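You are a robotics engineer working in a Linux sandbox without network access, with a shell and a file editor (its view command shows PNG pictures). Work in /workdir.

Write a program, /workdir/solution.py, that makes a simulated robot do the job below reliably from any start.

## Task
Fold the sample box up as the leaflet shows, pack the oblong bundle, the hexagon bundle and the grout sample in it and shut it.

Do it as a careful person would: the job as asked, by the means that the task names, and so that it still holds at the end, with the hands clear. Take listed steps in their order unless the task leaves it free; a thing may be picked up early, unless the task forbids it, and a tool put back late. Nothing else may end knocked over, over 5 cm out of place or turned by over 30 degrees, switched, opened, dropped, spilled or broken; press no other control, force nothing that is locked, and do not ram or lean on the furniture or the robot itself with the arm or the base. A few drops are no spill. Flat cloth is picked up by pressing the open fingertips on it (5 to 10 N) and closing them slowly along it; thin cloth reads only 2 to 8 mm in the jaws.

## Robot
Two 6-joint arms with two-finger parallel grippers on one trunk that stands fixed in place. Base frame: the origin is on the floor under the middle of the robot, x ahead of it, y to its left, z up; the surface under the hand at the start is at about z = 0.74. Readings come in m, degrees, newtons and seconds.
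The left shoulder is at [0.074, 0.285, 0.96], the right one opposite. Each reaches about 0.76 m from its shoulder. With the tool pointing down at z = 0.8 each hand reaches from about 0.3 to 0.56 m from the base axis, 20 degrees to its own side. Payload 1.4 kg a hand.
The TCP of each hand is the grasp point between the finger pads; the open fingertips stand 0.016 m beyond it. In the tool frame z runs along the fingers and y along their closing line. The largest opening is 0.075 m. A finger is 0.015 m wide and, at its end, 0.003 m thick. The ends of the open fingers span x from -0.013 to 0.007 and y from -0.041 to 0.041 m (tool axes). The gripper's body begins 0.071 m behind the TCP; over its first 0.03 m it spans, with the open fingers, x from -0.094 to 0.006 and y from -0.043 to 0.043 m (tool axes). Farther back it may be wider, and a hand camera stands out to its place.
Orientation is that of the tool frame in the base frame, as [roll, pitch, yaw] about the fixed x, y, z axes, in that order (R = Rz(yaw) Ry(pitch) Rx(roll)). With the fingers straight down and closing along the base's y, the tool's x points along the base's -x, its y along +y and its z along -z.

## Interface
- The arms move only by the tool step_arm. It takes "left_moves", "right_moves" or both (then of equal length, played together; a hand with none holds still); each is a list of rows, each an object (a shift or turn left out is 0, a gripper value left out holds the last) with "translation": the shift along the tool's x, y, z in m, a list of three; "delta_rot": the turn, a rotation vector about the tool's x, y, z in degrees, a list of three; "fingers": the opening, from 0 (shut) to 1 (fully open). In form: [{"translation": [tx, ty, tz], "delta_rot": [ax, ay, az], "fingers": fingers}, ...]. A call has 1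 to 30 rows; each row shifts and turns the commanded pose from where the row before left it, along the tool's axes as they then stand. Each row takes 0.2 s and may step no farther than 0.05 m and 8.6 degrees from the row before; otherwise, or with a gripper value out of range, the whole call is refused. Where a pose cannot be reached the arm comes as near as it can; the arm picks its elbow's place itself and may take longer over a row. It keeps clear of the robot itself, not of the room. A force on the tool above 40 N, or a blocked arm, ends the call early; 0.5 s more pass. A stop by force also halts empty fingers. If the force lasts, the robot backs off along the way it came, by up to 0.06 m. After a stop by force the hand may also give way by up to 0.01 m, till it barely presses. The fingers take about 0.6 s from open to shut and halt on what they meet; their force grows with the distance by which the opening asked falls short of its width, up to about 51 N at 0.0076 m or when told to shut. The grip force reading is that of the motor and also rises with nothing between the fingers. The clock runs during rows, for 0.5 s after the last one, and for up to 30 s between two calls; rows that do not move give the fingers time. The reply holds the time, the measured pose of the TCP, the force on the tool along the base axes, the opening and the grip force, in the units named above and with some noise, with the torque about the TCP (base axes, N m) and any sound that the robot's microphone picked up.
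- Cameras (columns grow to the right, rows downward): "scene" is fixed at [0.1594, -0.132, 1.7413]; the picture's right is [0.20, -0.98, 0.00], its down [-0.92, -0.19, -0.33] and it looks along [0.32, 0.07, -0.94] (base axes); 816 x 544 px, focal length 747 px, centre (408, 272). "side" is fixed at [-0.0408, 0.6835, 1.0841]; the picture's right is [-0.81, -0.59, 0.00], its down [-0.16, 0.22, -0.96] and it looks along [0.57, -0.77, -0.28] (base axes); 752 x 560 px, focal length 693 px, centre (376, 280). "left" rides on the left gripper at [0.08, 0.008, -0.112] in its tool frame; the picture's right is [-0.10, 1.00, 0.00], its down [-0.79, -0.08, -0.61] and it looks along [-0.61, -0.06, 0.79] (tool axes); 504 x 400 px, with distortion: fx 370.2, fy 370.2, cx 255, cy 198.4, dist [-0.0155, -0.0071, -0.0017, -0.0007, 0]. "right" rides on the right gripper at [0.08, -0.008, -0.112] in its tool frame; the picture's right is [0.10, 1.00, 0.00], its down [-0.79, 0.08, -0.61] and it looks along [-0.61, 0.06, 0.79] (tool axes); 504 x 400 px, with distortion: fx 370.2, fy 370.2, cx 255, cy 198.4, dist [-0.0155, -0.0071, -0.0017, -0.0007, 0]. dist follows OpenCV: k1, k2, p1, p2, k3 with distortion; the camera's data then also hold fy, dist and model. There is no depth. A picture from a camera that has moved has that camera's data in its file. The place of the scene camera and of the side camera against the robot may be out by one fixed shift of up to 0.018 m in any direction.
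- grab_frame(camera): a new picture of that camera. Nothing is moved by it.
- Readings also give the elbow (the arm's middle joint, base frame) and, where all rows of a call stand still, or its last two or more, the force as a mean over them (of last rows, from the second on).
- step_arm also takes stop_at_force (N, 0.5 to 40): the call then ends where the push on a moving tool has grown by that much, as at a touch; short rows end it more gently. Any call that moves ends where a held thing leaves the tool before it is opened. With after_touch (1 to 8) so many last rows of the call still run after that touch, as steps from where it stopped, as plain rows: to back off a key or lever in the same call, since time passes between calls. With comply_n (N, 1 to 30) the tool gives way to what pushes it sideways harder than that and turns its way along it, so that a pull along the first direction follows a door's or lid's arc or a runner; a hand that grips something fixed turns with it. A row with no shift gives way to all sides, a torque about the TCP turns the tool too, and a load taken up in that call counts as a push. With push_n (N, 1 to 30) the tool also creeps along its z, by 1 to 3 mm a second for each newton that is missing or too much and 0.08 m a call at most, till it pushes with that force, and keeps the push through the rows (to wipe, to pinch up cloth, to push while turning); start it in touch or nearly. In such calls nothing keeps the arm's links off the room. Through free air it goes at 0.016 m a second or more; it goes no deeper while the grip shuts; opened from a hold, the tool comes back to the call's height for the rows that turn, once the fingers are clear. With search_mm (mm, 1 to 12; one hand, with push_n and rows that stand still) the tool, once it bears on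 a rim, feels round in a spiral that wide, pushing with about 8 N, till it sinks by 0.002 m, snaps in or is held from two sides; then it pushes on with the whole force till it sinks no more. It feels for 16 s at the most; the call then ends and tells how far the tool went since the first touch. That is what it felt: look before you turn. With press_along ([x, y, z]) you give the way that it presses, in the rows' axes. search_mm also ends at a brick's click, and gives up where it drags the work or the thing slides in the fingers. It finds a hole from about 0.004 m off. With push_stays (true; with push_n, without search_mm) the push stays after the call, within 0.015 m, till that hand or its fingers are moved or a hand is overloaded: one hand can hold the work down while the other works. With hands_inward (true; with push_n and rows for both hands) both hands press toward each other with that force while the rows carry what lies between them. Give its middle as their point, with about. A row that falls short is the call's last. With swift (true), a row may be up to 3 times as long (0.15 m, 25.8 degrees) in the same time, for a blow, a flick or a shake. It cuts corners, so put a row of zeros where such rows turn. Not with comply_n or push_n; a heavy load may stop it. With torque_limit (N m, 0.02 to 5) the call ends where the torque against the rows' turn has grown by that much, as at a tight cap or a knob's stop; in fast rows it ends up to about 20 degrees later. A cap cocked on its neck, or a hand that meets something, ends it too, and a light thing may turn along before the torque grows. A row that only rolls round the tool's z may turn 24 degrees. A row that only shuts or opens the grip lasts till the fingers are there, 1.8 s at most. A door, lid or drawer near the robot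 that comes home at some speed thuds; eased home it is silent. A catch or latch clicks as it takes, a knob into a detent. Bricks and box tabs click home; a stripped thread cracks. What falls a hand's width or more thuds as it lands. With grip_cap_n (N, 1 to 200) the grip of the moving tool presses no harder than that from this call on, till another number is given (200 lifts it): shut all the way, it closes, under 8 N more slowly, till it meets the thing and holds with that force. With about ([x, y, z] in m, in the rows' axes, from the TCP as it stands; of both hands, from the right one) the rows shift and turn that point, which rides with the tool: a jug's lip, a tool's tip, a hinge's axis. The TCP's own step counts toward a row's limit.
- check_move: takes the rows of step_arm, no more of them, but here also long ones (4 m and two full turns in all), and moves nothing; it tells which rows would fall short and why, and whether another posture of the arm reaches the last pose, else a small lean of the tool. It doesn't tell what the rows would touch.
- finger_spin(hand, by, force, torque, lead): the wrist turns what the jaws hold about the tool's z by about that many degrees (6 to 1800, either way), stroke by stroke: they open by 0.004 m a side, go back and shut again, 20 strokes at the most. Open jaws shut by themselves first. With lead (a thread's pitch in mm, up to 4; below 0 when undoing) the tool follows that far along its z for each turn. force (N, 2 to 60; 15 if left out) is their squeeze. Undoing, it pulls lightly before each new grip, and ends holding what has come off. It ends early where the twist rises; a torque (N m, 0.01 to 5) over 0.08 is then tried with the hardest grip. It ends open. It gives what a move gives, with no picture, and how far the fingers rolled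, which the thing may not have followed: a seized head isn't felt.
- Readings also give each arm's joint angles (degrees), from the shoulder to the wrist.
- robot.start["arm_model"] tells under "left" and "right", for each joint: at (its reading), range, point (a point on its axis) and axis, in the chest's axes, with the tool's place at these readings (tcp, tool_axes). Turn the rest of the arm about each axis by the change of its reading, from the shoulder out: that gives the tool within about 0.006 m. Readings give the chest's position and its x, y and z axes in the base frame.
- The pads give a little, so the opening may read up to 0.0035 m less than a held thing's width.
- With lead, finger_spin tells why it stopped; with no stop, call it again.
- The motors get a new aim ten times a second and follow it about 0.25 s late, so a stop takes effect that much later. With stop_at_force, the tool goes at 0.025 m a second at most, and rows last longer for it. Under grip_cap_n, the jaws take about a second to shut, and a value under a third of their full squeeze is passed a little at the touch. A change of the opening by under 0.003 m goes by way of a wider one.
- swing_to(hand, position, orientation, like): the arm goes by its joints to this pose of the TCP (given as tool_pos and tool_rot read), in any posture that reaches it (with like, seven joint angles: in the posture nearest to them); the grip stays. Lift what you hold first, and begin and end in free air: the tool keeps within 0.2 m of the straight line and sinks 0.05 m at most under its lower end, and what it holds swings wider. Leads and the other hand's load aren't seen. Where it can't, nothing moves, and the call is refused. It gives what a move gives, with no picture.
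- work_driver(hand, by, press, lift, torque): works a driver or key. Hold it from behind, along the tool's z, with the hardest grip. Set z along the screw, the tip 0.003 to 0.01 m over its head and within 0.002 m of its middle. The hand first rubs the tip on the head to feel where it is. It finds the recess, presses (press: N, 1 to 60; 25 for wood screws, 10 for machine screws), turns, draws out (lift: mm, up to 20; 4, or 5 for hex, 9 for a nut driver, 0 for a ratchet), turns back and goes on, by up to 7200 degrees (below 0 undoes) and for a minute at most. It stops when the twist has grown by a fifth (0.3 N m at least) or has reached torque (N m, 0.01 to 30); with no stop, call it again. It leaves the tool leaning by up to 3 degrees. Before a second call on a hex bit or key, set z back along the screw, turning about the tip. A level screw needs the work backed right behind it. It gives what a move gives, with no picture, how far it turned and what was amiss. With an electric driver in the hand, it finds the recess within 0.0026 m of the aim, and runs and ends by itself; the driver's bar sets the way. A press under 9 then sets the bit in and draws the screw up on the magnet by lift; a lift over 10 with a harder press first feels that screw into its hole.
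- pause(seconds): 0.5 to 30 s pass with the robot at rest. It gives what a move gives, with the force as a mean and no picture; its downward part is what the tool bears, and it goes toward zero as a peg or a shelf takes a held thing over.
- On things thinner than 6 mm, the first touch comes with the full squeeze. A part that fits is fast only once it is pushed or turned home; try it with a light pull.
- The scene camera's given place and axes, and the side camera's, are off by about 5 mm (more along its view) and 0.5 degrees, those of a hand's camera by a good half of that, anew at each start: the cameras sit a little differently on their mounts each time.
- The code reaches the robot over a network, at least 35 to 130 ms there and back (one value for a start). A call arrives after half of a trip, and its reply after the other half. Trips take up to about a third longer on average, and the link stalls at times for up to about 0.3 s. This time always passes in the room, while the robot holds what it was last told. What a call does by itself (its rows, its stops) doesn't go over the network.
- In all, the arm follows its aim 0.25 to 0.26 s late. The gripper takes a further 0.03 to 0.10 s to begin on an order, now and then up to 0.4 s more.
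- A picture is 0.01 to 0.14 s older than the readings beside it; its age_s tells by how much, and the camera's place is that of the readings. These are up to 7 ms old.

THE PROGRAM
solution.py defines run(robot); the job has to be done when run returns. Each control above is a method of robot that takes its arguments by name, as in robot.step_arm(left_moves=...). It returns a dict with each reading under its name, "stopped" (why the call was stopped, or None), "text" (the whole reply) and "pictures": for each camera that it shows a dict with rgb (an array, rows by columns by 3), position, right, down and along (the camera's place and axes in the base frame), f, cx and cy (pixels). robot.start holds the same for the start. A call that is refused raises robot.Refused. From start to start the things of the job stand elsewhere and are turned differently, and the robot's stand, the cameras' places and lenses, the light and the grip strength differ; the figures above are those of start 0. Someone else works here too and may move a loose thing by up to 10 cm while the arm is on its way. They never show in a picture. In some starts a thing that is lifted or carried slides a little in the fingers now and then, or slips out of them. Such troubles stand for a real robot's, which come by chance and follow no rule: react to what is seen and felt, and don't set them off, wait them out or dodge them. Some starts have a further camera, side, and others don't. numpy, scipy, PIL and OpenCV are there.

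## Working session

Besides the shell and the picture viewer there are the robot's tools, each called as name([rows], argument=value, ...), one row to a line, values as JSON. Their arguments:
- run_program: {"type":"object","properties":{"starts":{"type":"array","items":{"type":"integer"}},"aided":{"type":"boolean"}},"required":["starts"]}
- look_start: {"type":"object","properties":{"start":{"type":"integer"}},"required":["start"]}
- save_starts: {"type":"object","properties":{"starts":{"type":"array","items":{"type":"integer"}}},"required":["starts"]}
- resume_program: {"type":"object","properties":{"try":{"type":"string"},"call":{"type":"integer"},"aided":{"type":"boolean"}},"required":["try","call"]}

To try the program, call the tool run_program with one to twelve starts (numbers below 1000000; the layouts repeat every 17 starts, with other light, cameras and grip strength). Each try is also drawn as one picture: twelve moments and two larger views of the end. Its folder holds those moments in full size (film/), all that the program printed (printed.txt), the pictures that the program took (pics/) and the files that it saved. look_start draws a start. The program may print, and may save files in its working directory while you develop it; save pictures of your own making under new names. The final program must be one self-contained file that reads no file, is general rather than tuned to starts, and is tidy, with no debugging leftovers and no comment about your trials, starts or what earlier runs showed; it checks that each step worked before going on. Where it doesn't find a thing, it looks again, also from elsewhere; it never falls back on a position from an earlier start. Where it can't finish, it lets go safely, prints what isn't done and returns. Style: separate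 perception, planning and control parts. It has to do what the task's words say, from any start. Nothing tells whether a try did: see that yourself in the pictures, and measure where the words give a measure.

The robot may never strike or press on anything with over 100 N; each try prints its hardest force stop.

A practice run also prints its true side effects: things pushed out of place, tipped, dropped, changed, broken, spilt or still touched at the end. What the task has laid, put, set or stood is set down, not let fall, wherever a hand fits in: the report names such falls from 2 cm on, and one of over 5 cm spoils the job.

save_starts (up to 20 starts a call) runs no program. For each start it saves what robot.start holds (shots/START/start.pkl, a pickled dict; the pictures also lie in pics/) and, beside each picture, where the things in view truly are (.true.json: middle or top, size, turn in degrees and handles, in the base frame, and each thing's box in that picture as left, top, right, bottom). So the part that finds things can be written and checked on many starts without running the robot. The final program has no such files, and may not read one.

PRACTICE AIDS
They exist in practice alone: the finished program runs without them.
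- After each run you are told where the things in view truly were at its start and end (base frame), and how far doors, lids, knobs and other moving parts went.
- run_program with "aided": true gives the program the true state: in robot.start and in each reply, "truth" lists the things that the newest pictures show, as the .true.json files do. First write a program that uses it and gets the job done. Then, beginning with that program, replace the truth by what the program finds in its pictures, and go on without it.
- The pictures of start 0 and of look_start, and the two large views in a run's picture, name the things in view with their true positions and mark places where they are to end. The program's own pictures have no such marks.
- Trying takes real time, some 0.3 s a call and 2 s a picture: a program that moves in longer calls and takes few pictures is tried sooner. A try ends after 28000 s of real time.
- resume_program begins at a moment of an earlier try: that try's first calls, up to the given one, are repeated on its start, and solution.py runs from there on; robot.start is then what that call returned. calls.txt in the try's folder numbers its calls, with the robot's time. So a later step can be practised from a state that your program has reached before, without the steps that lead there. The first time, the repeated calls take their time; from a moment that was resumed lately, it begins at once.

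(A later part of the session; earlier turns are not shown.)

```bash
cd /workdir/dev; sed -n 420,700p plan.py
```

```text
    return best_alone(option for wall in ("near", "far") if scene.angles[wall] > 55
                      for option in plan_pinch(scene, wall, [{}], shifts=shifts, count=1))


def lifting_states(now, count):
    """The lid is lifted by its flap, which opens a little so that the hand need not lean so far."""
    return [{**now, "back": now["back"] + (44 - now["back"]) * share, "lid": now["lid"] + 10 * min(3 * share, 1),
             "flap": now["flap"] - 10 * share} for share in np.linspace(0, 1, count)]


def plan_lid_lift(scene):
    """A worker that pinches the flap and lifts the lid by it, and a holder."""
    states = lifting_states(scene.angles, 3)
    workers = plan_pinch(scene, "flap", states)
    return best_pair(workers, holders(scene, grid((-0.04, 0, 0.04), (-0.02, 0.015, 0.05)), states[::2], workers),
                     lambda worker, holder: 6 * (0.05 - holder.made_of[1]))


def shutting_states(now, count):
    """The back wall comes upright, then the lid goes down."""
    first = FOLDS["back"].states(now, 90, count)
    return first + [{**first[-1], "lid": angle} for angle in np.linspace(first[-1]["lid"], 90, 2 * count)[1:]]


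def plan_shut(scene):
    """A worker that pushes the lid shut, and a holder that stands against the front wall."""
    states, wall = shutting_states(scene.angles, 2), Fold("front", "front", (0, TOP_V), (0, -1), (-0.05, 0, 0.05))
    axes, place = np.repeat(HOLDS, len(wall.places), 0), np.tile(wall.places, len(HOLDS))
    against = tool_poses(axes, wall.on_face(axes, scene.angles, place, 0.018))
    apart = shifted(against, -0.012 * Y)
    checks = [(0, None, ()), (0, None, ())] + [(0, state, CHAIN) for state in states[-2:]]
    stops = options(scene, np.stack([raised(apart, 0.05), apart, against, against], 1), checks, (tilt_of(axes) / 60) ** 2,
                    place, count=60)
    return best_pair(pushers(scene, FOLDS["back"], states), stops,
                     lambda worker, holder: float(shortfall(-abs(holder.made_of - worker.made_of), -0.11, -0.02)))


CHAIN = ("front", "top", "inner")
PRESSING = ((65, 14, 12), (80, 16, 14), (90, 18, 15), (90, 32, 18), (89, 46, 22))
TUCKING = (((87, 58, 28), 22, 0.022), ((86, 66, 38), 22, 0.012), ((87, 72, 48), 21, 0.003), ((89, 76, 58), 16, 0),
           ((90, 78, 70), 9, 0), ((90, 76, 86), 2, 0), ((90, 72, 100), 0, 0), ((90, 80, 100), 0, 0))


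def roll_stations(level, place, start):
    """Stations (poses, opening, force, creases): the leading fingertip presses the curled inner wall over the ears
    and down, while the other finger brings the front wall upright."""
    fold, pressing, tucking = FOLDS["front"], [], []
    for (angles, lean, slack), reach in zip(TUCKING, np.linspace(0.033, 0.038, len(TUCKING))):
        state = {**start, **dict(zip(CHAIN, angles))}
        frames, closing = panel_frames(state), turn(X, lean) @ Y
        tips = apply(frames["inner"], [0, INNER_V - reach, 0] + np.outer(place, X))
        from_knee, normal = tips[0] - apply(frames["front"], [0, TOP_V, 0]), frames["front"][:3, 2]
        width = max(from_knee @ closing, from_knee @ normal / (closing @ normal)) + slack
        tucking.append((straddling(level, fold.outward, tips, -lean, width), width, np.array([0, 0.5, -5.5]), state))
    first, leaning, width = [start[name] for name in CHAIN], turn(X, TUCKING[0][1]) @ level, tucking[0][1]
    aside = np.sign(leaning[:, 1:2, 1]) * leaning[:, :, 1] * width / 2
    for angles in (first, *(angles for angles in PRESSING if sum(angles) > sum(first) + 6)):
        state = {**start, **dict(zip(CHAIN, angles))}
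        force = (fold.normal(state) - 0.4 * Z) * np.clip((sum(angles) - sum(first)) / 28, 0, 3.5)
        pressing.append((tool_poses(leaning, fold.on_face(leaning, state, place, fold.depth) - aside), width, force, state))
    return pressing + tucking


def plan_roll(scene):
    """A worker that rolls the front wall, and a holder."""
    fold = FOLDS["front"]
    level, places = across(fold.along), (-0.015, 0, 0.015)
    level, place = np.repeat(level, len(places), 0), np.tile(places, len(level))
    stations = roll_stations(level, place, scene.angles)
    stations = [stations[i] for i in (0, 0, (len(stations) - len(TUCKING)) // 2, -8, -6, -4, -1)]
    keys = np.stack([tools for tools, *_ in stations], 1)
    keys[:, :2, :3, 3] -= 0.012 * fold.normal(scene.angles)
    keys[:, 0, 2, 3] += 0.04
    touched = [*fold.family, "near front ear", "far front ear"]
    checks = [(stations[0][1], None, ())] + [(width, state, touched) for _, width, _, state in stations[1:]]
    workers = options(scene, keys, checks, (tilt_of(level) / 45) ** 2, list(zip(level, place)), press=ROLL_PRESS)
    spots = grid((-0.04, -0.02, 0, 0.02, 0.04), (0.02, 0.04, 0.06))
    held = holders(scene, spots, [stations[1][3], stations[3][3]], workers)
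    return best_pair(workers, held, lambda worker, holder: float(shortfall(-abs(holder.made_of[0] - worker.made_of[1]), -0.08, -0.02)))


# ----------------------------------------------------------------------------- planning: where the box is to stand

STANDS = np.array([(x, y, yaw) for x in np.arange(0.29, 0.48, 0.02) for y in np.arange(-0.16, 0.21, 0.03)
                   for yaw in range(-30, 61, 10)])
STAND_SCALE = np.array([1.6, 1.0, 0.0035])
# Stands (x, y, yaw) at which both arms reach a piece of work well; the search for one begins near them.
HANDY = {"near": [(0.41, 0.02, 20), (0.39, 0.03, 40)], "far": [(0.33, 0.02, 20), (0.36, 0.03, 40), (0.33, 0.02, -15)],
         "near front ear": [(0.37, 0.02, 10), (0.4, 0.03, 40)], "far front ear": [(0.36, 0.0, 5), (0.35, -0.08, 35)],
         "near back ear": [(0.38, 0.03, 0), (0.43, 0.06, 20)], "far back ear": [(0.37, 0.04, 5), (0.38, 0.07, 20)],
         "front": [(0.38, 0.01, 0), (0.35, 0.05, 20), (0.39, 0.0, 40)], "roll": [(0.38, 0.0, 15)],
         "near wing": [(0.43, -0.07, 0), (0.39, -0.14, -10)], "far wing": [(0.41, -0.05, 20), (0.43, 0.0, 40)],
         "flap": [(0.4, -0.06, 0), (0.42, -0.04, 20)], "lid": [(0.39, 0.0, 0), (0.39, 0.02, -15)],
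         "back": [(0.41, 0.0, 20), (0.42, -0.1, 40)], "shut": [(0.39, -0.03, 15)], "pack": [(0.38, -0.04, 20)]}


def standing(stands):
    stands = np.atleast_2d(stands)
    return tool_poses(Rot.from_euler("z", stands[:, 2:], degrees=True).as_matrix(), at_height(stands[:, :2], TABLE), (0, 0, 0))


def stand_of(box):
    return np.array([*box[:2, 3], rotvec(box[:3, :3])[2]])


def free_slides(scene, goals):
    """Which of these stands the box reaches in a straight slide, well on the table and clear of all that is on it."""
    frames = np.array(list(panel_frames(scene.angles).values()))[EDGES.panel[::5]]
    rim = np.einsum("nij,nj->ni", frames[:, :3, :3], at_height(EDGES.point[::5], CARD)) + frames[:, :3, 3]
    feet = at_height(np.vstack([oblong(0.15, 0.13), [(0, 0.2 * (scene.angles["back"] < 10))]]), 0)
    solids = scene.fixed + [block(frame, -ITEMS[name] / 2, ITEMS[name] / 2) for name, frame in scene.loose().items()]

    def rooms(stands):
        edge = carried(standing(stands), at_height(rim, 0.002))
        borne = scene.on_table(carried(standing(stands), at_height(feet, 0))).min(1)
        return np.stack([gaps(edge, solids), borne, edge[..., 0].min(1) - 0.06], 1)

    here = stand_of(scene.box)
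    free = np.flatnonzero((rooms(goals) > 0.018).all(1))
    for share in (0.12, 0.25, 0.4, 0.6, 0.8):
        free = free[(rooms(here + share * (goals[free] - here)) > np.minimum(rooms(here) - 0.002, 0.014)).all(1)] if len(free) else free
    return np.isin(np.arange(len(goals)), free)


def plan_stand(scene, work, cost_of, good, tried=16):
    """The stand to slide the box to for a piece of work, or None if it does as well where it is."""
    best = (cost_of(scene), None)
    if best[0] < good + 0.5 or max(scene.angles["near"], scene.angles["far"]) < 55:
        return None
    apart = lambda stand: np.linalg.norm((STANDS - stand) * STAND_SCALE, axis=1)
    order = np.min([apart(stand) + 0.02 * k for k, stand in enumerate(HANDY[work])], 0) + 0.12 * apart(stand_of(scene.box))
    order[~free_slides(scene, STANDS)] = np.inf
    for k, stand in enumerate(STANDS[unlike(order, STANDS * STAND_SCALE, tried, 0.045)]):
        cost = cost_of(scene.but(box=standing(stand)[0]))
        if cost + 0.5 < best[0]:
            best = (cost + 0.5, stand)
        if best[0] < good + 0.5 + 0.12 * k:
            break
    return best[1]


# ----------------------------------------------------------------------------- planning: the loose things

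GRIP_TURNS = {"oblong bundle": 2, "hexagon bundle": 6, "grout sample": 18}
SLOT_V = {"oblong bundle": 0.01, "hexagon bundle": 0.04, "grout sample": -0.023}
WORK_MIDDLE = np.array([0.38, 0.0])


def grasps(name):
    """Open hands around a thing, in its own frame, and what each costs."""
    count, height = GRIP_TURNS[name], ITEMS[name][2]
    axes = np.array([turn(Z, 360 * k / count) @ turn(X, roll) @ aim(-Z, X) @ turn(Y, pitch)
                     for k in range(count) for pitch in range(-49, 36, 7) for roll in (-8, 0, 8)])
    tips = np.outer(0.005 + np.abs(axes[:, 2, :2]) @ [0.0062, OPEN / 2], Z)
    middle = axes @ [-0.39, 0, -1]
    tips -= middle * [1, 1, 0] * (0.55 * height - tips[:, 2:]) / middle[:, 2:]
    return tool_poses(axes, tips - height / 2 * Z), (tilt_of(axes) / 50) ** 2 + 6 * np.abs(axes[:, 2, 1])


def drawn_back(tools):
    return raised(tools @ pose(p=-0.03 * Z), 0.025)


def plan_carry(scene, name, goals, dear, height):
    """A hand that picks a thing up, and its way of setting it down at the best of these poses (in the box frame)."""
    holds, cost = grasps(name)
    tools = inv(scene.box) @ scene.things[name] @ holds
    checks = [(OPEN, None, ()), (OPEN, None, ("table", name))]
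    best, ajar = (np.inf, None, None), ITEMS[name][1] + 0.009
    for pick in options(scene, np.stack([drawn_back(tools), tools], 1), checks, cost, holds, count=10):
        if pick.cost < best[0]:
            down = goals @ pick.made_of
            keys = np.stack([raised(down, height), raised(down, 0.03), down], 1)
            clear = [(ajar, None, (name,))] * 2 + [(ajar, None, ("table", name))]
            cost, put = best_alone(options(scene, keys, clear, dear, goals, [pick.hand], count=1, tried=60))
            best = min(best, (pick.cost + cost, pick, put), key=lambda plan: plan[0])
    return best


def plan_parking(scene, name):
    """Carry a thing out of the way of the folding, to where a hand can take it straight from above."""
    spots = GRID[::6, ::6].reshape(-1, 3) + ITEMS[name][2] / 2 * Z
    others = scene.but(things={k: frame for k, frame in scene.things.items() if k != name})
    reach = np.min([np.linalg.norm(spots[:, :2] - base[:2], axis=1) for base in BASES.values()], 0)
    radius = ITEMS[name][0] / 2
    cost = 3 * shortfall(np.linalg.norm(spots[:, :2] - WORK_MIDDLE, axis=1), 0.2, 0.46) + shortfall(-reach, -0.55, -0.43)
    cost += shortfall(reach, 0.25, 0.32) + shortfall(scene.on_table(spots), radius + 0.02, radius + 0.08) + (spots[:, 1] > 0)
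    cost += shortfall(gaps(at_height(spots, radius)[:, None], others.solids()[0][:-1]), 0.02, 0.06)
    index = unlike(cost, spots, 8, 0.05)
    if not len(index):
        return np.inf, None, None
    goals = np.array([pose(turn(Z, yaw), spots[i]) for i in index for yaw in range(0, 360, 20)])
    return plan_carry(scene, name, inv(scene.box) @ goals, np.repeat(cost[index], 18), 0.045)


def plan_packing(scene, name):
    """Carry a thing into the box: the oblong bundle along one side, the two others along the other one."""
    packed = [apply(inv(scene.box), frame[:3, 3])[0] * (1 if (k == name or "oblong bundle" not in (k, name)) else -1)
              for k, frame in scene.things.items() if k != name and k not in scene.loose()]
    yaws = (90, 270) if name == "oblong bundle" else range(0, 360, 10)
    goals = np.array([pose(turn(Z, yaw), [0.036 * side, SLOT_V[name], CARD + ITEMS[name][2] / 2])
                      for side in (np.sign(packed[:1]) if packed else (-1, 1)) for yaw in yaws])
    return plan_carry(scene, name, goals, np.zeros(len(goals)), 0.075)


# ----------------------------------------------------------------------------- planning: looking, and ways through free air

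OUTLOOKS = np.array([turn(Z, azimuth) @ turn(Y, elevation) @ aim(X, -Y) @ turn(Z, roll) for azimuth in range(0, 360, 15)
                     for elevation in (28, 40, 52, 66, 80) for roll in (-50, -25, 0, 25, 50)])


def plan_watch(scene, hand, mount, target, now, avoid=None, distance=0.33, side=None):
    """A pose from which the hand's camera sees the target, clear of other balls and of the scene camera's view."""
    scales = np.repeat([0.8, 1.0, 1.25, 1.5, 1.8], len(OUTLOOKS))
    axes = np.tile(OUTLOOKS, (5, 1, 1))
    cameras = tool_poses(axes, target - distance * scales[:, None] * axes[:, :, 2], (0, 0, 0))
    tools = cameras @ inv(mount)
    joints, margin, _ = scene.arms[hand].inverse(tools)
    cost = shortfall(margin, 8, 25) + np.abs(joints - scene.arms[hand].inverse(now)[0]).max(1) / 150
    cost += shortfall(tools[:, 2, 3] - TABLE, 0.075, 0.12) + np.abs(scales - 1) + (tilt_of(tools) / 60) ** 2
    cost += shortfall(tools[:, 0, 3], 0.22, 0.28) + shortfall(tools[:, 1, 3] * np.sign(BASES[hand][1]), -0.02, 0.1)
    if side is not None:
        cost += 2 * (1 + cameras[:, :3, 2] @ unit(side))
    index = unlike(cost, np.column_stack([cameras[:, :3, 3], tools[:, :3, 3]]), 250, 0.05)
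    if not len(index):
        return None
    balls = scene.balls(hand, tools[index], OPEN)
    sight = np.array([[*(target + s * (scene.eye - target)), 0.1 * (1 - s)] for s in np.arange(0.1, 0.6, 0.06)])
    cost = cost[index] + shortfall(np.minimum(*scene.room(hand, balls)), 0.02, 0.05)
    cost += np.clip(-ball_gaps(balls[:, FINGER_BALLS:], sight) / 0.1, 0, None)
    if avoid is not None:
        cost += 6 * shortfall(ball_gaps(balls[:, FINGER_BALLS - 8:], avoid[::2]), 0.04, 0.18)
    return tools[index[cost.argmin()]] if np.isfinite(cost.min()) else None


def plan_travel(scene, now, goals, widths, random):
    """Some routes, each of equally long lists of poses, that take the hands to their goals clear of everything."""
    joints = {h: [scene.arms[h].inverse(T)[0][0] for T in (now[h], goals.get(h, now[h]))] for h in HANDS}

    def sample(ways):
        stations = [dict(zip(HANDS, pair)) for pair in zip(*(ways[h] for h in HANDS))]
        tools = {h: [now[h]] for h in HANDS}
        for a, b in zip(stations, stations[1:]):
            count = int(max(np.abs(a[h] - b[h]).max() for h in HANDS) / 5) + 1
            for h in HANDS:
                tools[h] += [scene.arms[h].forward(a[h] + (b[h] - a[h]) * (i + 1) / count) for i in range(count)]
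        return {h: np.array(tools[h]) for h in HANDS}

    def room(tools):
        balls = {h: scene.balls(h, tools[h], widths[h]) for h in HANDS}
        between = np.array([ball_gaps(a[::2], b[::2]) for a, b in zip(*balls.values())]) - 0.025
        rooms = [between] + [value for h in HANDS for value in scene.room(h, balls[h])]
        return min((values - min(0.02, values[0] - 0.003, values[-1] - 0.003)).min() for values in rooms)

    def detour(h, spread):
        a, b = joints[h]
        out = np.sign(BASES[h][1]) * np.sign(scene.arms[h].axis[0, 2])
        via = (a + b) / 2 + spread * (np.array([22 * out, -14, -2, 8, 0, 0]) + random.normal(size=6) * [18, 12, 14, 18, 20, 30])
        return np.clip(via, *(scene.arms[h].range + [10, -10]).T)

    tight, given = [], 0
    for attempt in range(120):
        (a, b), (c, d) = joints.values()
        if attempt < 3:
            ways = [([a, b], [c, d]), ([a, b, b], [c, c, d]), ([a, a, b], [c, d, d])][attempt]
        else:
            u, v = (detour(h, min(0.3 + attempt / 40, 1.5)) for h in HANDS)
            ways = [([a, u, b], [c, v, d]), ([a, u, u, b], [c, c, d, d]), ([a, a, b, b], [c, v, v, d]),
                    ([a, u, b], [c, (c + d) / 2, d]), ([a, (a + b) / 2, b], [c, v, d])][attempt % 5]
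        tools = sample(dict(zip(HANDS, ways)))
        spare, route = room(tools), {h: list(tools[h][1:]) for h in HANDS}
        if spare >= 0:
            yield route
            given += 1
            if given == 6:
                return
        elif spare > -0.012:
            tight.append((spare, route))
    yield from (route for _, route in sorted(tight, key=lambda pair: -pair[0])[:4])
```

```bash
cd /workdir/dev; cat ctl.py; cat devh.py devj.py mk.sh ls.sh
```

```text
# ----------------------------------------------------------------------------- control

FRICTION_LAG = np.array([0.3, 0.8, 0.6, 0.6, 0.5, 0.5])


def as_row(change, fingers):
    return {"translation": change[:3, 3].tolist(), "delta_rot": rotvec(change[:3, :3]).tolist(), "fingers": fingers}


class Step:
    """A true pose for the tool, the force it is to exert there (at a point given in tool axes) and its opening."""

    def __init__(self, tool, force=(0, 0, 0), at=(0, 0, TIP), fingers=None):
        self.tool, self.force, self.at, self.fingers = tool, np.array(force, float), np.array(at, float), fingers

    def rows_to(self, other, speed):
        way = np.linalg.norm(other.tool[:3, 3] - self.tool[:3, 3])
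        angle = np.linalg.norm(rotvec(self.tool[:3, :3].T @ other.tool[:3, :3]))
        way = max(way, 0 if None in (self.fingers, other.fingers) else abs(self.fingers - other.fingers) * OPEN / 2)
        return max(way / (0.2 * speed), angle / min(8.0, 2.5 + 40 * speed), np.linalg.norm(other.force - self.force) / 5, 1)

    def toward(self, other, share):
        mix = lambda a, b: a + (b - a) * share
        fingers = other.fingers if None in (self.fingers, other.fingers) else mix(self.fingers, other.fingers)
        return Step(blend(self.tool, other.tool, share), mix(self.force, other.force), mix(self.at, other.at), fingers)


class Hand:
    """One arm: turns true poses into commands, making up for its joints' offsets, friction and softness."""

    def __init__(self, name, arm, reading):
        self.name, self.arm = name, arm
        self.read(reading)
        self.command, self.aimed, self.way = self.reading, self.joints, np.zeros(6)
        self.lag = np.array([-FRICTION_LAG, FRICTION_LAG])
        self.trim = np.zeros(6)
        self.last, self.asked = None, 1.0

    def read(self, reply):
        angles = Rot.from_euler("xyz", reply[self.name + "_tool_rot"], degrees=True)
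        self.reading = pose(angles.as_matrix(), reply[self.name + "_tool_pos"])
        self.joints = self.arm.inverse(self.reading)[0][0]
        self.width, self.force = reply[self.name + "_width"], np.array(reply[self.name + "_force"])

    def load(self, joints, step):
        """The joints' deflection (degrees) that exerts the step's force."""
        points, axes = self.arm.axes(joints)
        return np.cross(axes, apply(step.tool, step.at) - points) @ step.force / STIFFNESS

    def force_for(self, shift):
        """The force that would bend the arm so far at the last step's point."""
        points, axes = self.arm.axes(self.joints)
        levers = np.cross(axes, apply(self.last.tool, self.last.at) - points)
        return np.linalg.solve(levers.T / np.degrees(STIFFNESS) @ levers + 0.0003 * np.eye(3), shift)

    def row(self, step, error):
        true = self.arm.inverse(step.tool)[0][0]
        joints = true - error
        change = joints - self.aimed
        self.way = np.clip(self.way + change / 0.15, -1, 1)
        self.trim *= np.exp(-np.abs(change) / 3)
        self.aimed, self.last = joints, step
        lead = self.lag[0] + (self.lag[1] - self.lag[0]) * (self.way + 1) / 2
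        limits = self.arm.range
        goal = np.clip(joints + lead + self.trim + self.load(true, step), limits[:, 0] + 0.3, limits[:, 1] - 0.3)
        return self.arm.forward(goal)


class Rig:
    """The robot with what it believes: moves both arms along true poses and takes pictures."""

    def __init__(self, robot):
        self.robot, start = robot, robot.start
        chest = pose(np.array(start["chest axes"]).T, start["chest position"])
        self.hands = {h: Hand(h, Arm(start["arm_model"][h], chest), start) for h in HANDS}
        self.casts = {name: View(name, picture).cast() for name, picture in start["pictures"].items()}
        mounts = {h: inv(self.hands[h].reading) @ View(h, start["pictures"][h]).given for h in HANDS}
        self.belief = Belief({h: self.hands[h].arm for h in HANDS}, mounts)
        self.clicks = 0

    def tool(self, name):
        hand = self.hands[name]
        return hand.arm.forward(hand.joints + self.belief.joint_error(name))

    def view(self, camera, picture=None):
        picture = picture or self.robot.grab_frame(camera=camera)["pictures"][camera]
        view = View(camera, picture, cast=self.casts[camera])
        if camera in HANDS:
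            view.joints = self.hands[camera].arm.inverse(view.given @ inv(self.belief.mounts[camera]))[0][0]
        return view

    def _fill(self, ways, speed):
        """Steps at the rows' pace, blended between the given ones; a shorter way waits at its end."""
        before = {name: self.hands[name].last or Step(self.tool(name)) for name in ways}
        steps = {name: [] for name in ways}
        for k in range(max(map(len, ways.values()))):
            after = {name: way[min(k, len(way) - 1)] for name, way in ways.items()}
            count = int(np.ceil(max(before[name].rows_to(after[name], speed) for name in ways) - 1e-6))
            for name in ways:
                steps[name] += [before[name].toward(after[name], (i + 1) / count) for i in range(count)]
            before = after
        return steps

    def move(self, speed=0.15, options=None, **ways):
        """Move one hand or both through their steps. Tells why the move was stopped, if it was."""
        steps = self._fill({name: [s if isinstance(s, Step) else Step(s) for s in (way if isinstance(way, list) else [way])]
                            for name, way in ways.items()}, speed)
        goals, before = {}, {name: self.hands[name].joints for name in steps}
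        for name, way in steps.items():
            hand, error = self.hands[name], self.belief.joint_error(name)
            goals[name] = [(hand.row(step, error), step.fingers) for step in way]
        stop = self._send(goals, options or {})
        for name in steps:
            self.belief.arm_moved(name, float(np.exp(-np.abs(self.hands[name].joints - before[name]).max() / 40)))
        return stop

    def _send(self, goals, options):
        rows = {name: [] for name in goals}
        for goal in zip(*goals.values()):
            deltas = [inv(self.hands[name].command) @ T for name, (T, _) in zip(goals, goal)]
            parts = int(max(max(np.linalg.norm(D[:3, 3]) / 0.049, np.linalg.norm(rotvec(D[:3, :3])) / 8.5) for D in deltas)) + 1
            for name, (T, fingers) in zip(goals, goal):
                hand = self.hands[name]
                origin = hand.command
                if fingers is not None and (abs(fingers - hand.asked) * OPEN > 0.0031 or fingers in (0, 1)):
                    hand.asked = float(0 if fingers < 0.042 else 1 if fingers > 0.958 else fingers)
                for i in range(parts):
                    target = blend(origin, T, (i + 1) / parts)
                    D, hand.command = inv(hand.command) @ target, target
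                    rows[name].append(as_row(D, hand.asked))
        for first in range(0, len(next(iter(rows.values()))), 30):
            reply = self.robot.step_arm(**{n + "_moves": r[first:first + 30] for n, r in rows.items()}, **options)
            self.note(reply)
            if reply["stopped"] or "out of reach" in reply["text"]:
                for name in goals:
                    self.forget_command(name)
                return reply["stopped"] or "out of reach"
        return None

    def objects_to(self, ways):
        """Whether the robot would cut these ways short to keep clear of itself."""
        rows = {}
        for name, way in ways.items():
            hand, picks = self.hands[name], np.unique(np.linspace(0, len(way) - 1, 28).astype(int))
            joints = hand.arm.inverse(np.array(way)[picks])[0] - self.belief.joint_error(name)
            poses = [hand.command] + [hand.arm.forward(q) for q in joints]
            rows[name + "_moves"] = [as_row(inv(A) @ B, hand.asked) for A, B in zip(poses, poses[1:])]
        try:
            return "fall short" in self.robot.check_move(**rows)["text"]
        except self.robot.Refused:
            return True

    def wait(self, seconds):
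        self.note(self.robot.pause(seconds=seconds))

    def note(self, reply):
        self.clicks += sum(line.count("click") for line in reply["text"].splitlines() if line.startswith("heard"))
        for hand in self.hands.values():
            hand.read(reply)

    def forget_command(self, name):
        hand = self.hands[name]
        hand.command, hand.aimed, hand.way, hand.last = hand.reading, hand.joints, np.zeros(6), None
        hand.trim = np.zeros(6)

    def learn_friction(self, name):
        """After a free move: what each joint still lacks tells its friction in the direction it came from."""
        hand = self.hands[name]
        lack = np.clip(hand.aimed - hand.joints + hand.trim, -0.6, 0.6)
        hand.lag += 0.3 * lack * np.array([hand.way < -0.99, hand.way > 0.99])
        hand.trim -= 0.3 * lack * (np.abs(hand.way) > 0.99)

    def miss(self, name, point=(0, 0, TIP)):
        return apply(self.hands[name].last.tool, point) - apply(self.tool(name), point)

    def settle(self, *names, within=0.0015, tries=3):
        """Nudge the joints that rest off their aim until the fingertips are where they were sent."""
        for _ in range(tries):
            goals = {}
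            for name in names:
                if np.linalg.norm(self.miss(name)) > within:
                    hand, error = self.hands[name], self.belief.joint_error(name)
                    hand.row(hand.last, error)
                    lack = hand.aimed - hand.joints
                    lack = np.clip(lack, -1, 1) * (np.abs(lack) > 0.08)
                    same = np.sign(lack) * hand.way > 0.5
                    hand.trim += np.where(same, lack, 0.3 * lack)
                    hand.way = np.where(same | (lack == 0), hand.way, np.clip(hand.way + 1.4 * np.sign(lack), -1, 1))
                    goals[name] = [(hand.row(hand.last, error), None)]
            if not goals:
                return
            self._send(goals, {})

import pickle, time
np.set_printoptions(precision=1,suppress=True,linewidth=200)
LOG=open('log.txt','w',buffering=1)
def print(*a): LOG.write(' '.join(map(str,a))+'\n')
TN={'front wall':'front','wall top':'top','inner wall':'inner','back wall':'back','lid flap':'flap','lid':'lid'}
for a,b in(('left','near'),('right','far')): TN.update({a+' side':b,a+' front ear':b+' front ear',a+' back ear':b+' back ear',a+' lid wing':b+' wing'})
CALLS=open('calls.pkl','wb')
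class Spy:
    """dev wrapper: counts calls, keeps truth and a record"""
    def __init__(s,robot):
        s.robot=robot;s.start=robot.start;s.Refused=robot.Refused;s.n=0;s.T={};s.fresh={};s.r=robot.start;s.note(robot.start);s.rig=None;s.pics=0
    def note(s,r):
        s.fresh={}
        for t in r.get('truth') or []:
            n=t['name'].replace('sample box ','');s.T[TN.get(n,n)]=t;s.fresh[TN.get(n,n)]=t
    def __getattr__(s,k):
        def f(**kw):
            r=getattr(s.robot,k)(**kw);s.n+=1
            if r.get('pictures'): s.note(r)
            if 'time_s' in r: s.r=r;pickle.dump((s.n,k,kw,{a:b for a,b in r.items() if a not in('pictures','text')}),CALLS);CALLS.flush()
            known=('time_s','tool_pos','tool_rot','force','torque','width','joint','elbow','chest','taken','stops so far','hardest press')
            extra=[l for l in r['text'].split('\n') if not any(k in l.split(':')[0] for k in known)]
            if k=='check_move' and 'fall short' not in r['text']: extra=[]
            if extra or r.get('stopped'): print('  >>',s.n,extra)
            return r
        return f
def status(rig,tag='',*hands):
    B=inv(rig.belief.box())
    for h in hands or HANDS:
        H=rig.hands[h]
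        if H.last is None: continue
        print(f"{rig.robot.n} t={rig.robot.r['time_s']} {tag} {h[0]} tip",1000*apply(B@rig.tool(h),[0,0,TIP]),'miss',1000*B[:3,:3]@rig.miss(h),'dq',H.aimed-H.joints,'F',B[:3,:3]@H.force,'w %.1f'%(1000*H.width))
def overlay(belief,view,hidden=None):
    im=view.rgb.copy();o=Outline(belief,view,belief.mean,hidden)
    for p,r in zip(o.pixels,o.rim): cv2.circle(im,tuple(np.round(p).astype(int).tolist()),0,(255,0,0) if r else (0,255,0),-1)
    return im
def record(rig,view,before,ok,hidden=None):
    spy=rig.robot;b=rig.belief
    pickle.dump(dict(view={k:v for k,v in view.__dict__.items() if k in('name','joints','rgb','given','f','centre','focal','dist','size')},before=before,after=(b.mean,b.cov),truth=spy.fresh,hands={h:(H.joints,H.width,H.way) for h,H in rig.hands.items()},mounts=b.mounts),open(f'v{spy.n:03d}_{view.name}.pkl','wb'))
    cv2.imwrite(f'o{spy.n:03d}_{view.name}.jpg',overlay(b,view,hidden)[...,::-1],[cv2.IMWRITE_JPEG_QUALITY,92])
    t=spy.fresh.get('sample box')
    ang=' '.join(f"{''.join(w[0] for w in c.split()) if ' ' in c else c}={b.angle(c):.0f}"+(f"/{spy.fresh[c]['now']:.0f}" if c in spy.fresh else '') for c in CREASES if abs(b.angle(c))>1.5 or abs(spy.fresh.get(c,{}).get('now',0))>1.5)
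    print(spy.n,'LOOK',view.name,'ok' if ok else 'NO',b.get('box'),(t['centre'][:2],t['yaw'],t['tilt']) if t else '',ang)
def look(rig,*cams,cheat=True):
    for c in cams:
        v=rig.view(c);b=rig.belief
        if cheat:
            for k,t in rig.robot.fresh.items():
                if k in CREASES: b.reset(k,t['now'],0.3)
        before=(b.mean.copy(),b.cov.copy());ok=fit_box(b,v);record(rig,v,before,ok)
def lean(az,tilt):
    a,t=np.radians(az),np.radians(tilt)
    return np.array([-np.cos(a)*np.sin(t),-np.sin(a)*np.sin(t),-np.cos(t)])
def tipat(rig,p,along,xh,tip=(0,0,TIP)):
    B=rig.belief.box();R=B[:3,:3]@aim(along,xh)
    return pose(R,apply(B,p)-R@tip)
def begin(robot):
    rig=Rig(Spy(robot));b=rig.belief
    v=rig.view('scene',robot.start['pictures']['scene'])
    at,sc=find_blank(b,v);print('blank',at,sc);b.reset('box',at,[15,15,2]);print(fit_box(b,v),b.get('box'))
    for h in HANDS:
        v=rig.view(h,robot.start['pictures'][h]);print('fingers',fit_fingers(b,v,OPEN),b.get(h+' mount'));before=(b.mean.copy(),b.cov.copy());record(rig,v,before,fit_box(b,v))
    return rig

def tips(rig,h):
    T=inv(rig.belief.box())@rig.tool(h);w=rig.hands[h].width
    print('     tips',1000*apply(T,[0,w/2,TIP]),1000*apply(T,[0,-w/2,TIP]),'roll %.1f pitch %.1f'%tuple(np.degrees(np.arcsin(T[2,[1,0]]))),'err',rig.belief.joint_error(h),'grip',rig.robot.r[h+'_finger_force'])
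def close(rig,h,*more):
    b=rig.belief;b.loosen(h+' play',0.5);b.loosen('box',[1,1,.3]);look(rig,h,*more);tips(rig,h)

def say(o):
    if o is None: return '-'
    R=o.keys[1][:3,:3];return f"{o.hand[0]} c={o.cost:.2f} at={np.round(np.array(o.made_of[1] if isinstance(o.made_of,tuple) else o.made_of)*1000)} tilt={tilt_of(R):.0f} az={np.degrees(np.arctan2(-R[1,2],-R[0,2])):.0f} x={np.degrees(np.arctan2(R[1,0],R[0,0])):.0f}"
import os,glob
short=lambda c:''.join(w[0] for w in c.split()) if ' ' in c else c
class Dev(Job):
    def __init__(s,robot):
        spy=Spy(robot);Job.__init__(s,spy);s.spy=spy;s.begin()
    def begin(s):
        rig,b=s.rig,s.belief;V=[rig.view(c,s.spy.start['pictures'][c]) for c in('scene','left','right')]
        sc,at=find_blank(b,V[0]);b.reset('box',stand_of(at)*[1000,1000,1],[15,15,2]);fit_box(b,V[0])
        for v in V[1:]: fit_fingers(b,v,OPEN);fit_box(b,v)
        s.table,s.leaflet=find_site(b,V)[:2]
    def look(s,*c): look(s.rig,*c)
    def trace_thing(s,v,n,q,F):
        t=s.spy.fresh.get(n);print('  SPOT',v.name,n[0],'%.2f'%q,(1000*F[:2,3]).round(),t and ((1000*(F[:2,3]-t['centre'][:2])).round(),round(wrap(2*(rotvec(F[:3,:3])[2]-t['yaw']))/2)))
    quiet=('down','nipped','held','outside')
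    def check(s,tag):
        if tag in s.quiet: return
        T={}
        if tag not in('rolled','pinched','taken','back','capped'):
            for h in HANDS: s.rig.view(h);T.update(s.spy.fresh)
        print('  CHECK',s.spy.n,tag,' '.join(f"{short(k)}={t['now']:.0f}" for k,t in sorted(T.items()) if k in CREASES and abs(t['now']-s.belief.angle(k))>2),s.rig.clicks,*(f'{h[0]}: w={1000*s.rig.hands[h].width:.1f} miss={(1000*s.belief.box()[:3,:3].T@s.rig.miss(h)).round()}' for h in HANDS if s.rig.hands[h].last and s.rig.tool(h)[2,3]<TABLE+.1))
    watch=()
    def trace(s,goal,end,lag,step,h):
        if not s.watch: return
        R=s.belief.box()[:3,:3].T;n=s.spy.n;T={}
        for c in (h,other(h)):
            if all(k in T for k in s.watch): break
            s.rig.view(c);T.update(s.spy.fresh)
        I=lambda v:' '.join('%.0f'%x for x in v)
        print(f'   {n} {goal*1000:.0f}/{end*1000:.0f} at',I(1000*apply(inv(s.belief.box())@s.rig.tool(h),step.at)),'FF',R@step.force,'miss',I(1000*R@s.rig.miss(h,step.at)),'w%.0f'%(1000*s.rig.hands[h].width),'|',I(T.get(k,{}).get('now',np.nan) for k in s.watch))
    def report(s,c,cost,w,h): print('PLAN',s.spy.n,c,'%.2f'%cost,say(w),'|',say(h))
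    def ensure(s,what,*a):
        s.watch=('back','lid','flap','near wing','far wing') if 'shut' in what else ()
        try: Job.ensure(s,what,*a)
        finally:
            s.look('scene');print('DONE',what,s.spy.n,'t=%d'%s.spy.r['time_s'],' '.join('%s=%d'%(short(k),v) for k,v in s.belief.angles().items() if abs(v)>2))
def run(robot):
    j=Dev(robot)
    try: j.do_all()
    except Failure as e: print('FAILURE',e)
#!/bin/bash
cd /workdir/dev; cat kin.py model.py shape.py see.py place.py plan.py ctl.py job.py devh.py devj.py "$@" > ../solution.py; python3 -m py_compile ../solution.py
#!/bin/bash
/workdir/dev/lg.sh $1 $2 | grep -v -e SPOT -e ' pinched' -e ' turned' -e '[0-9] back ' -e taken -e ' put ' -e 'a move was stopped' -e 'P [0-9]* carry'
```

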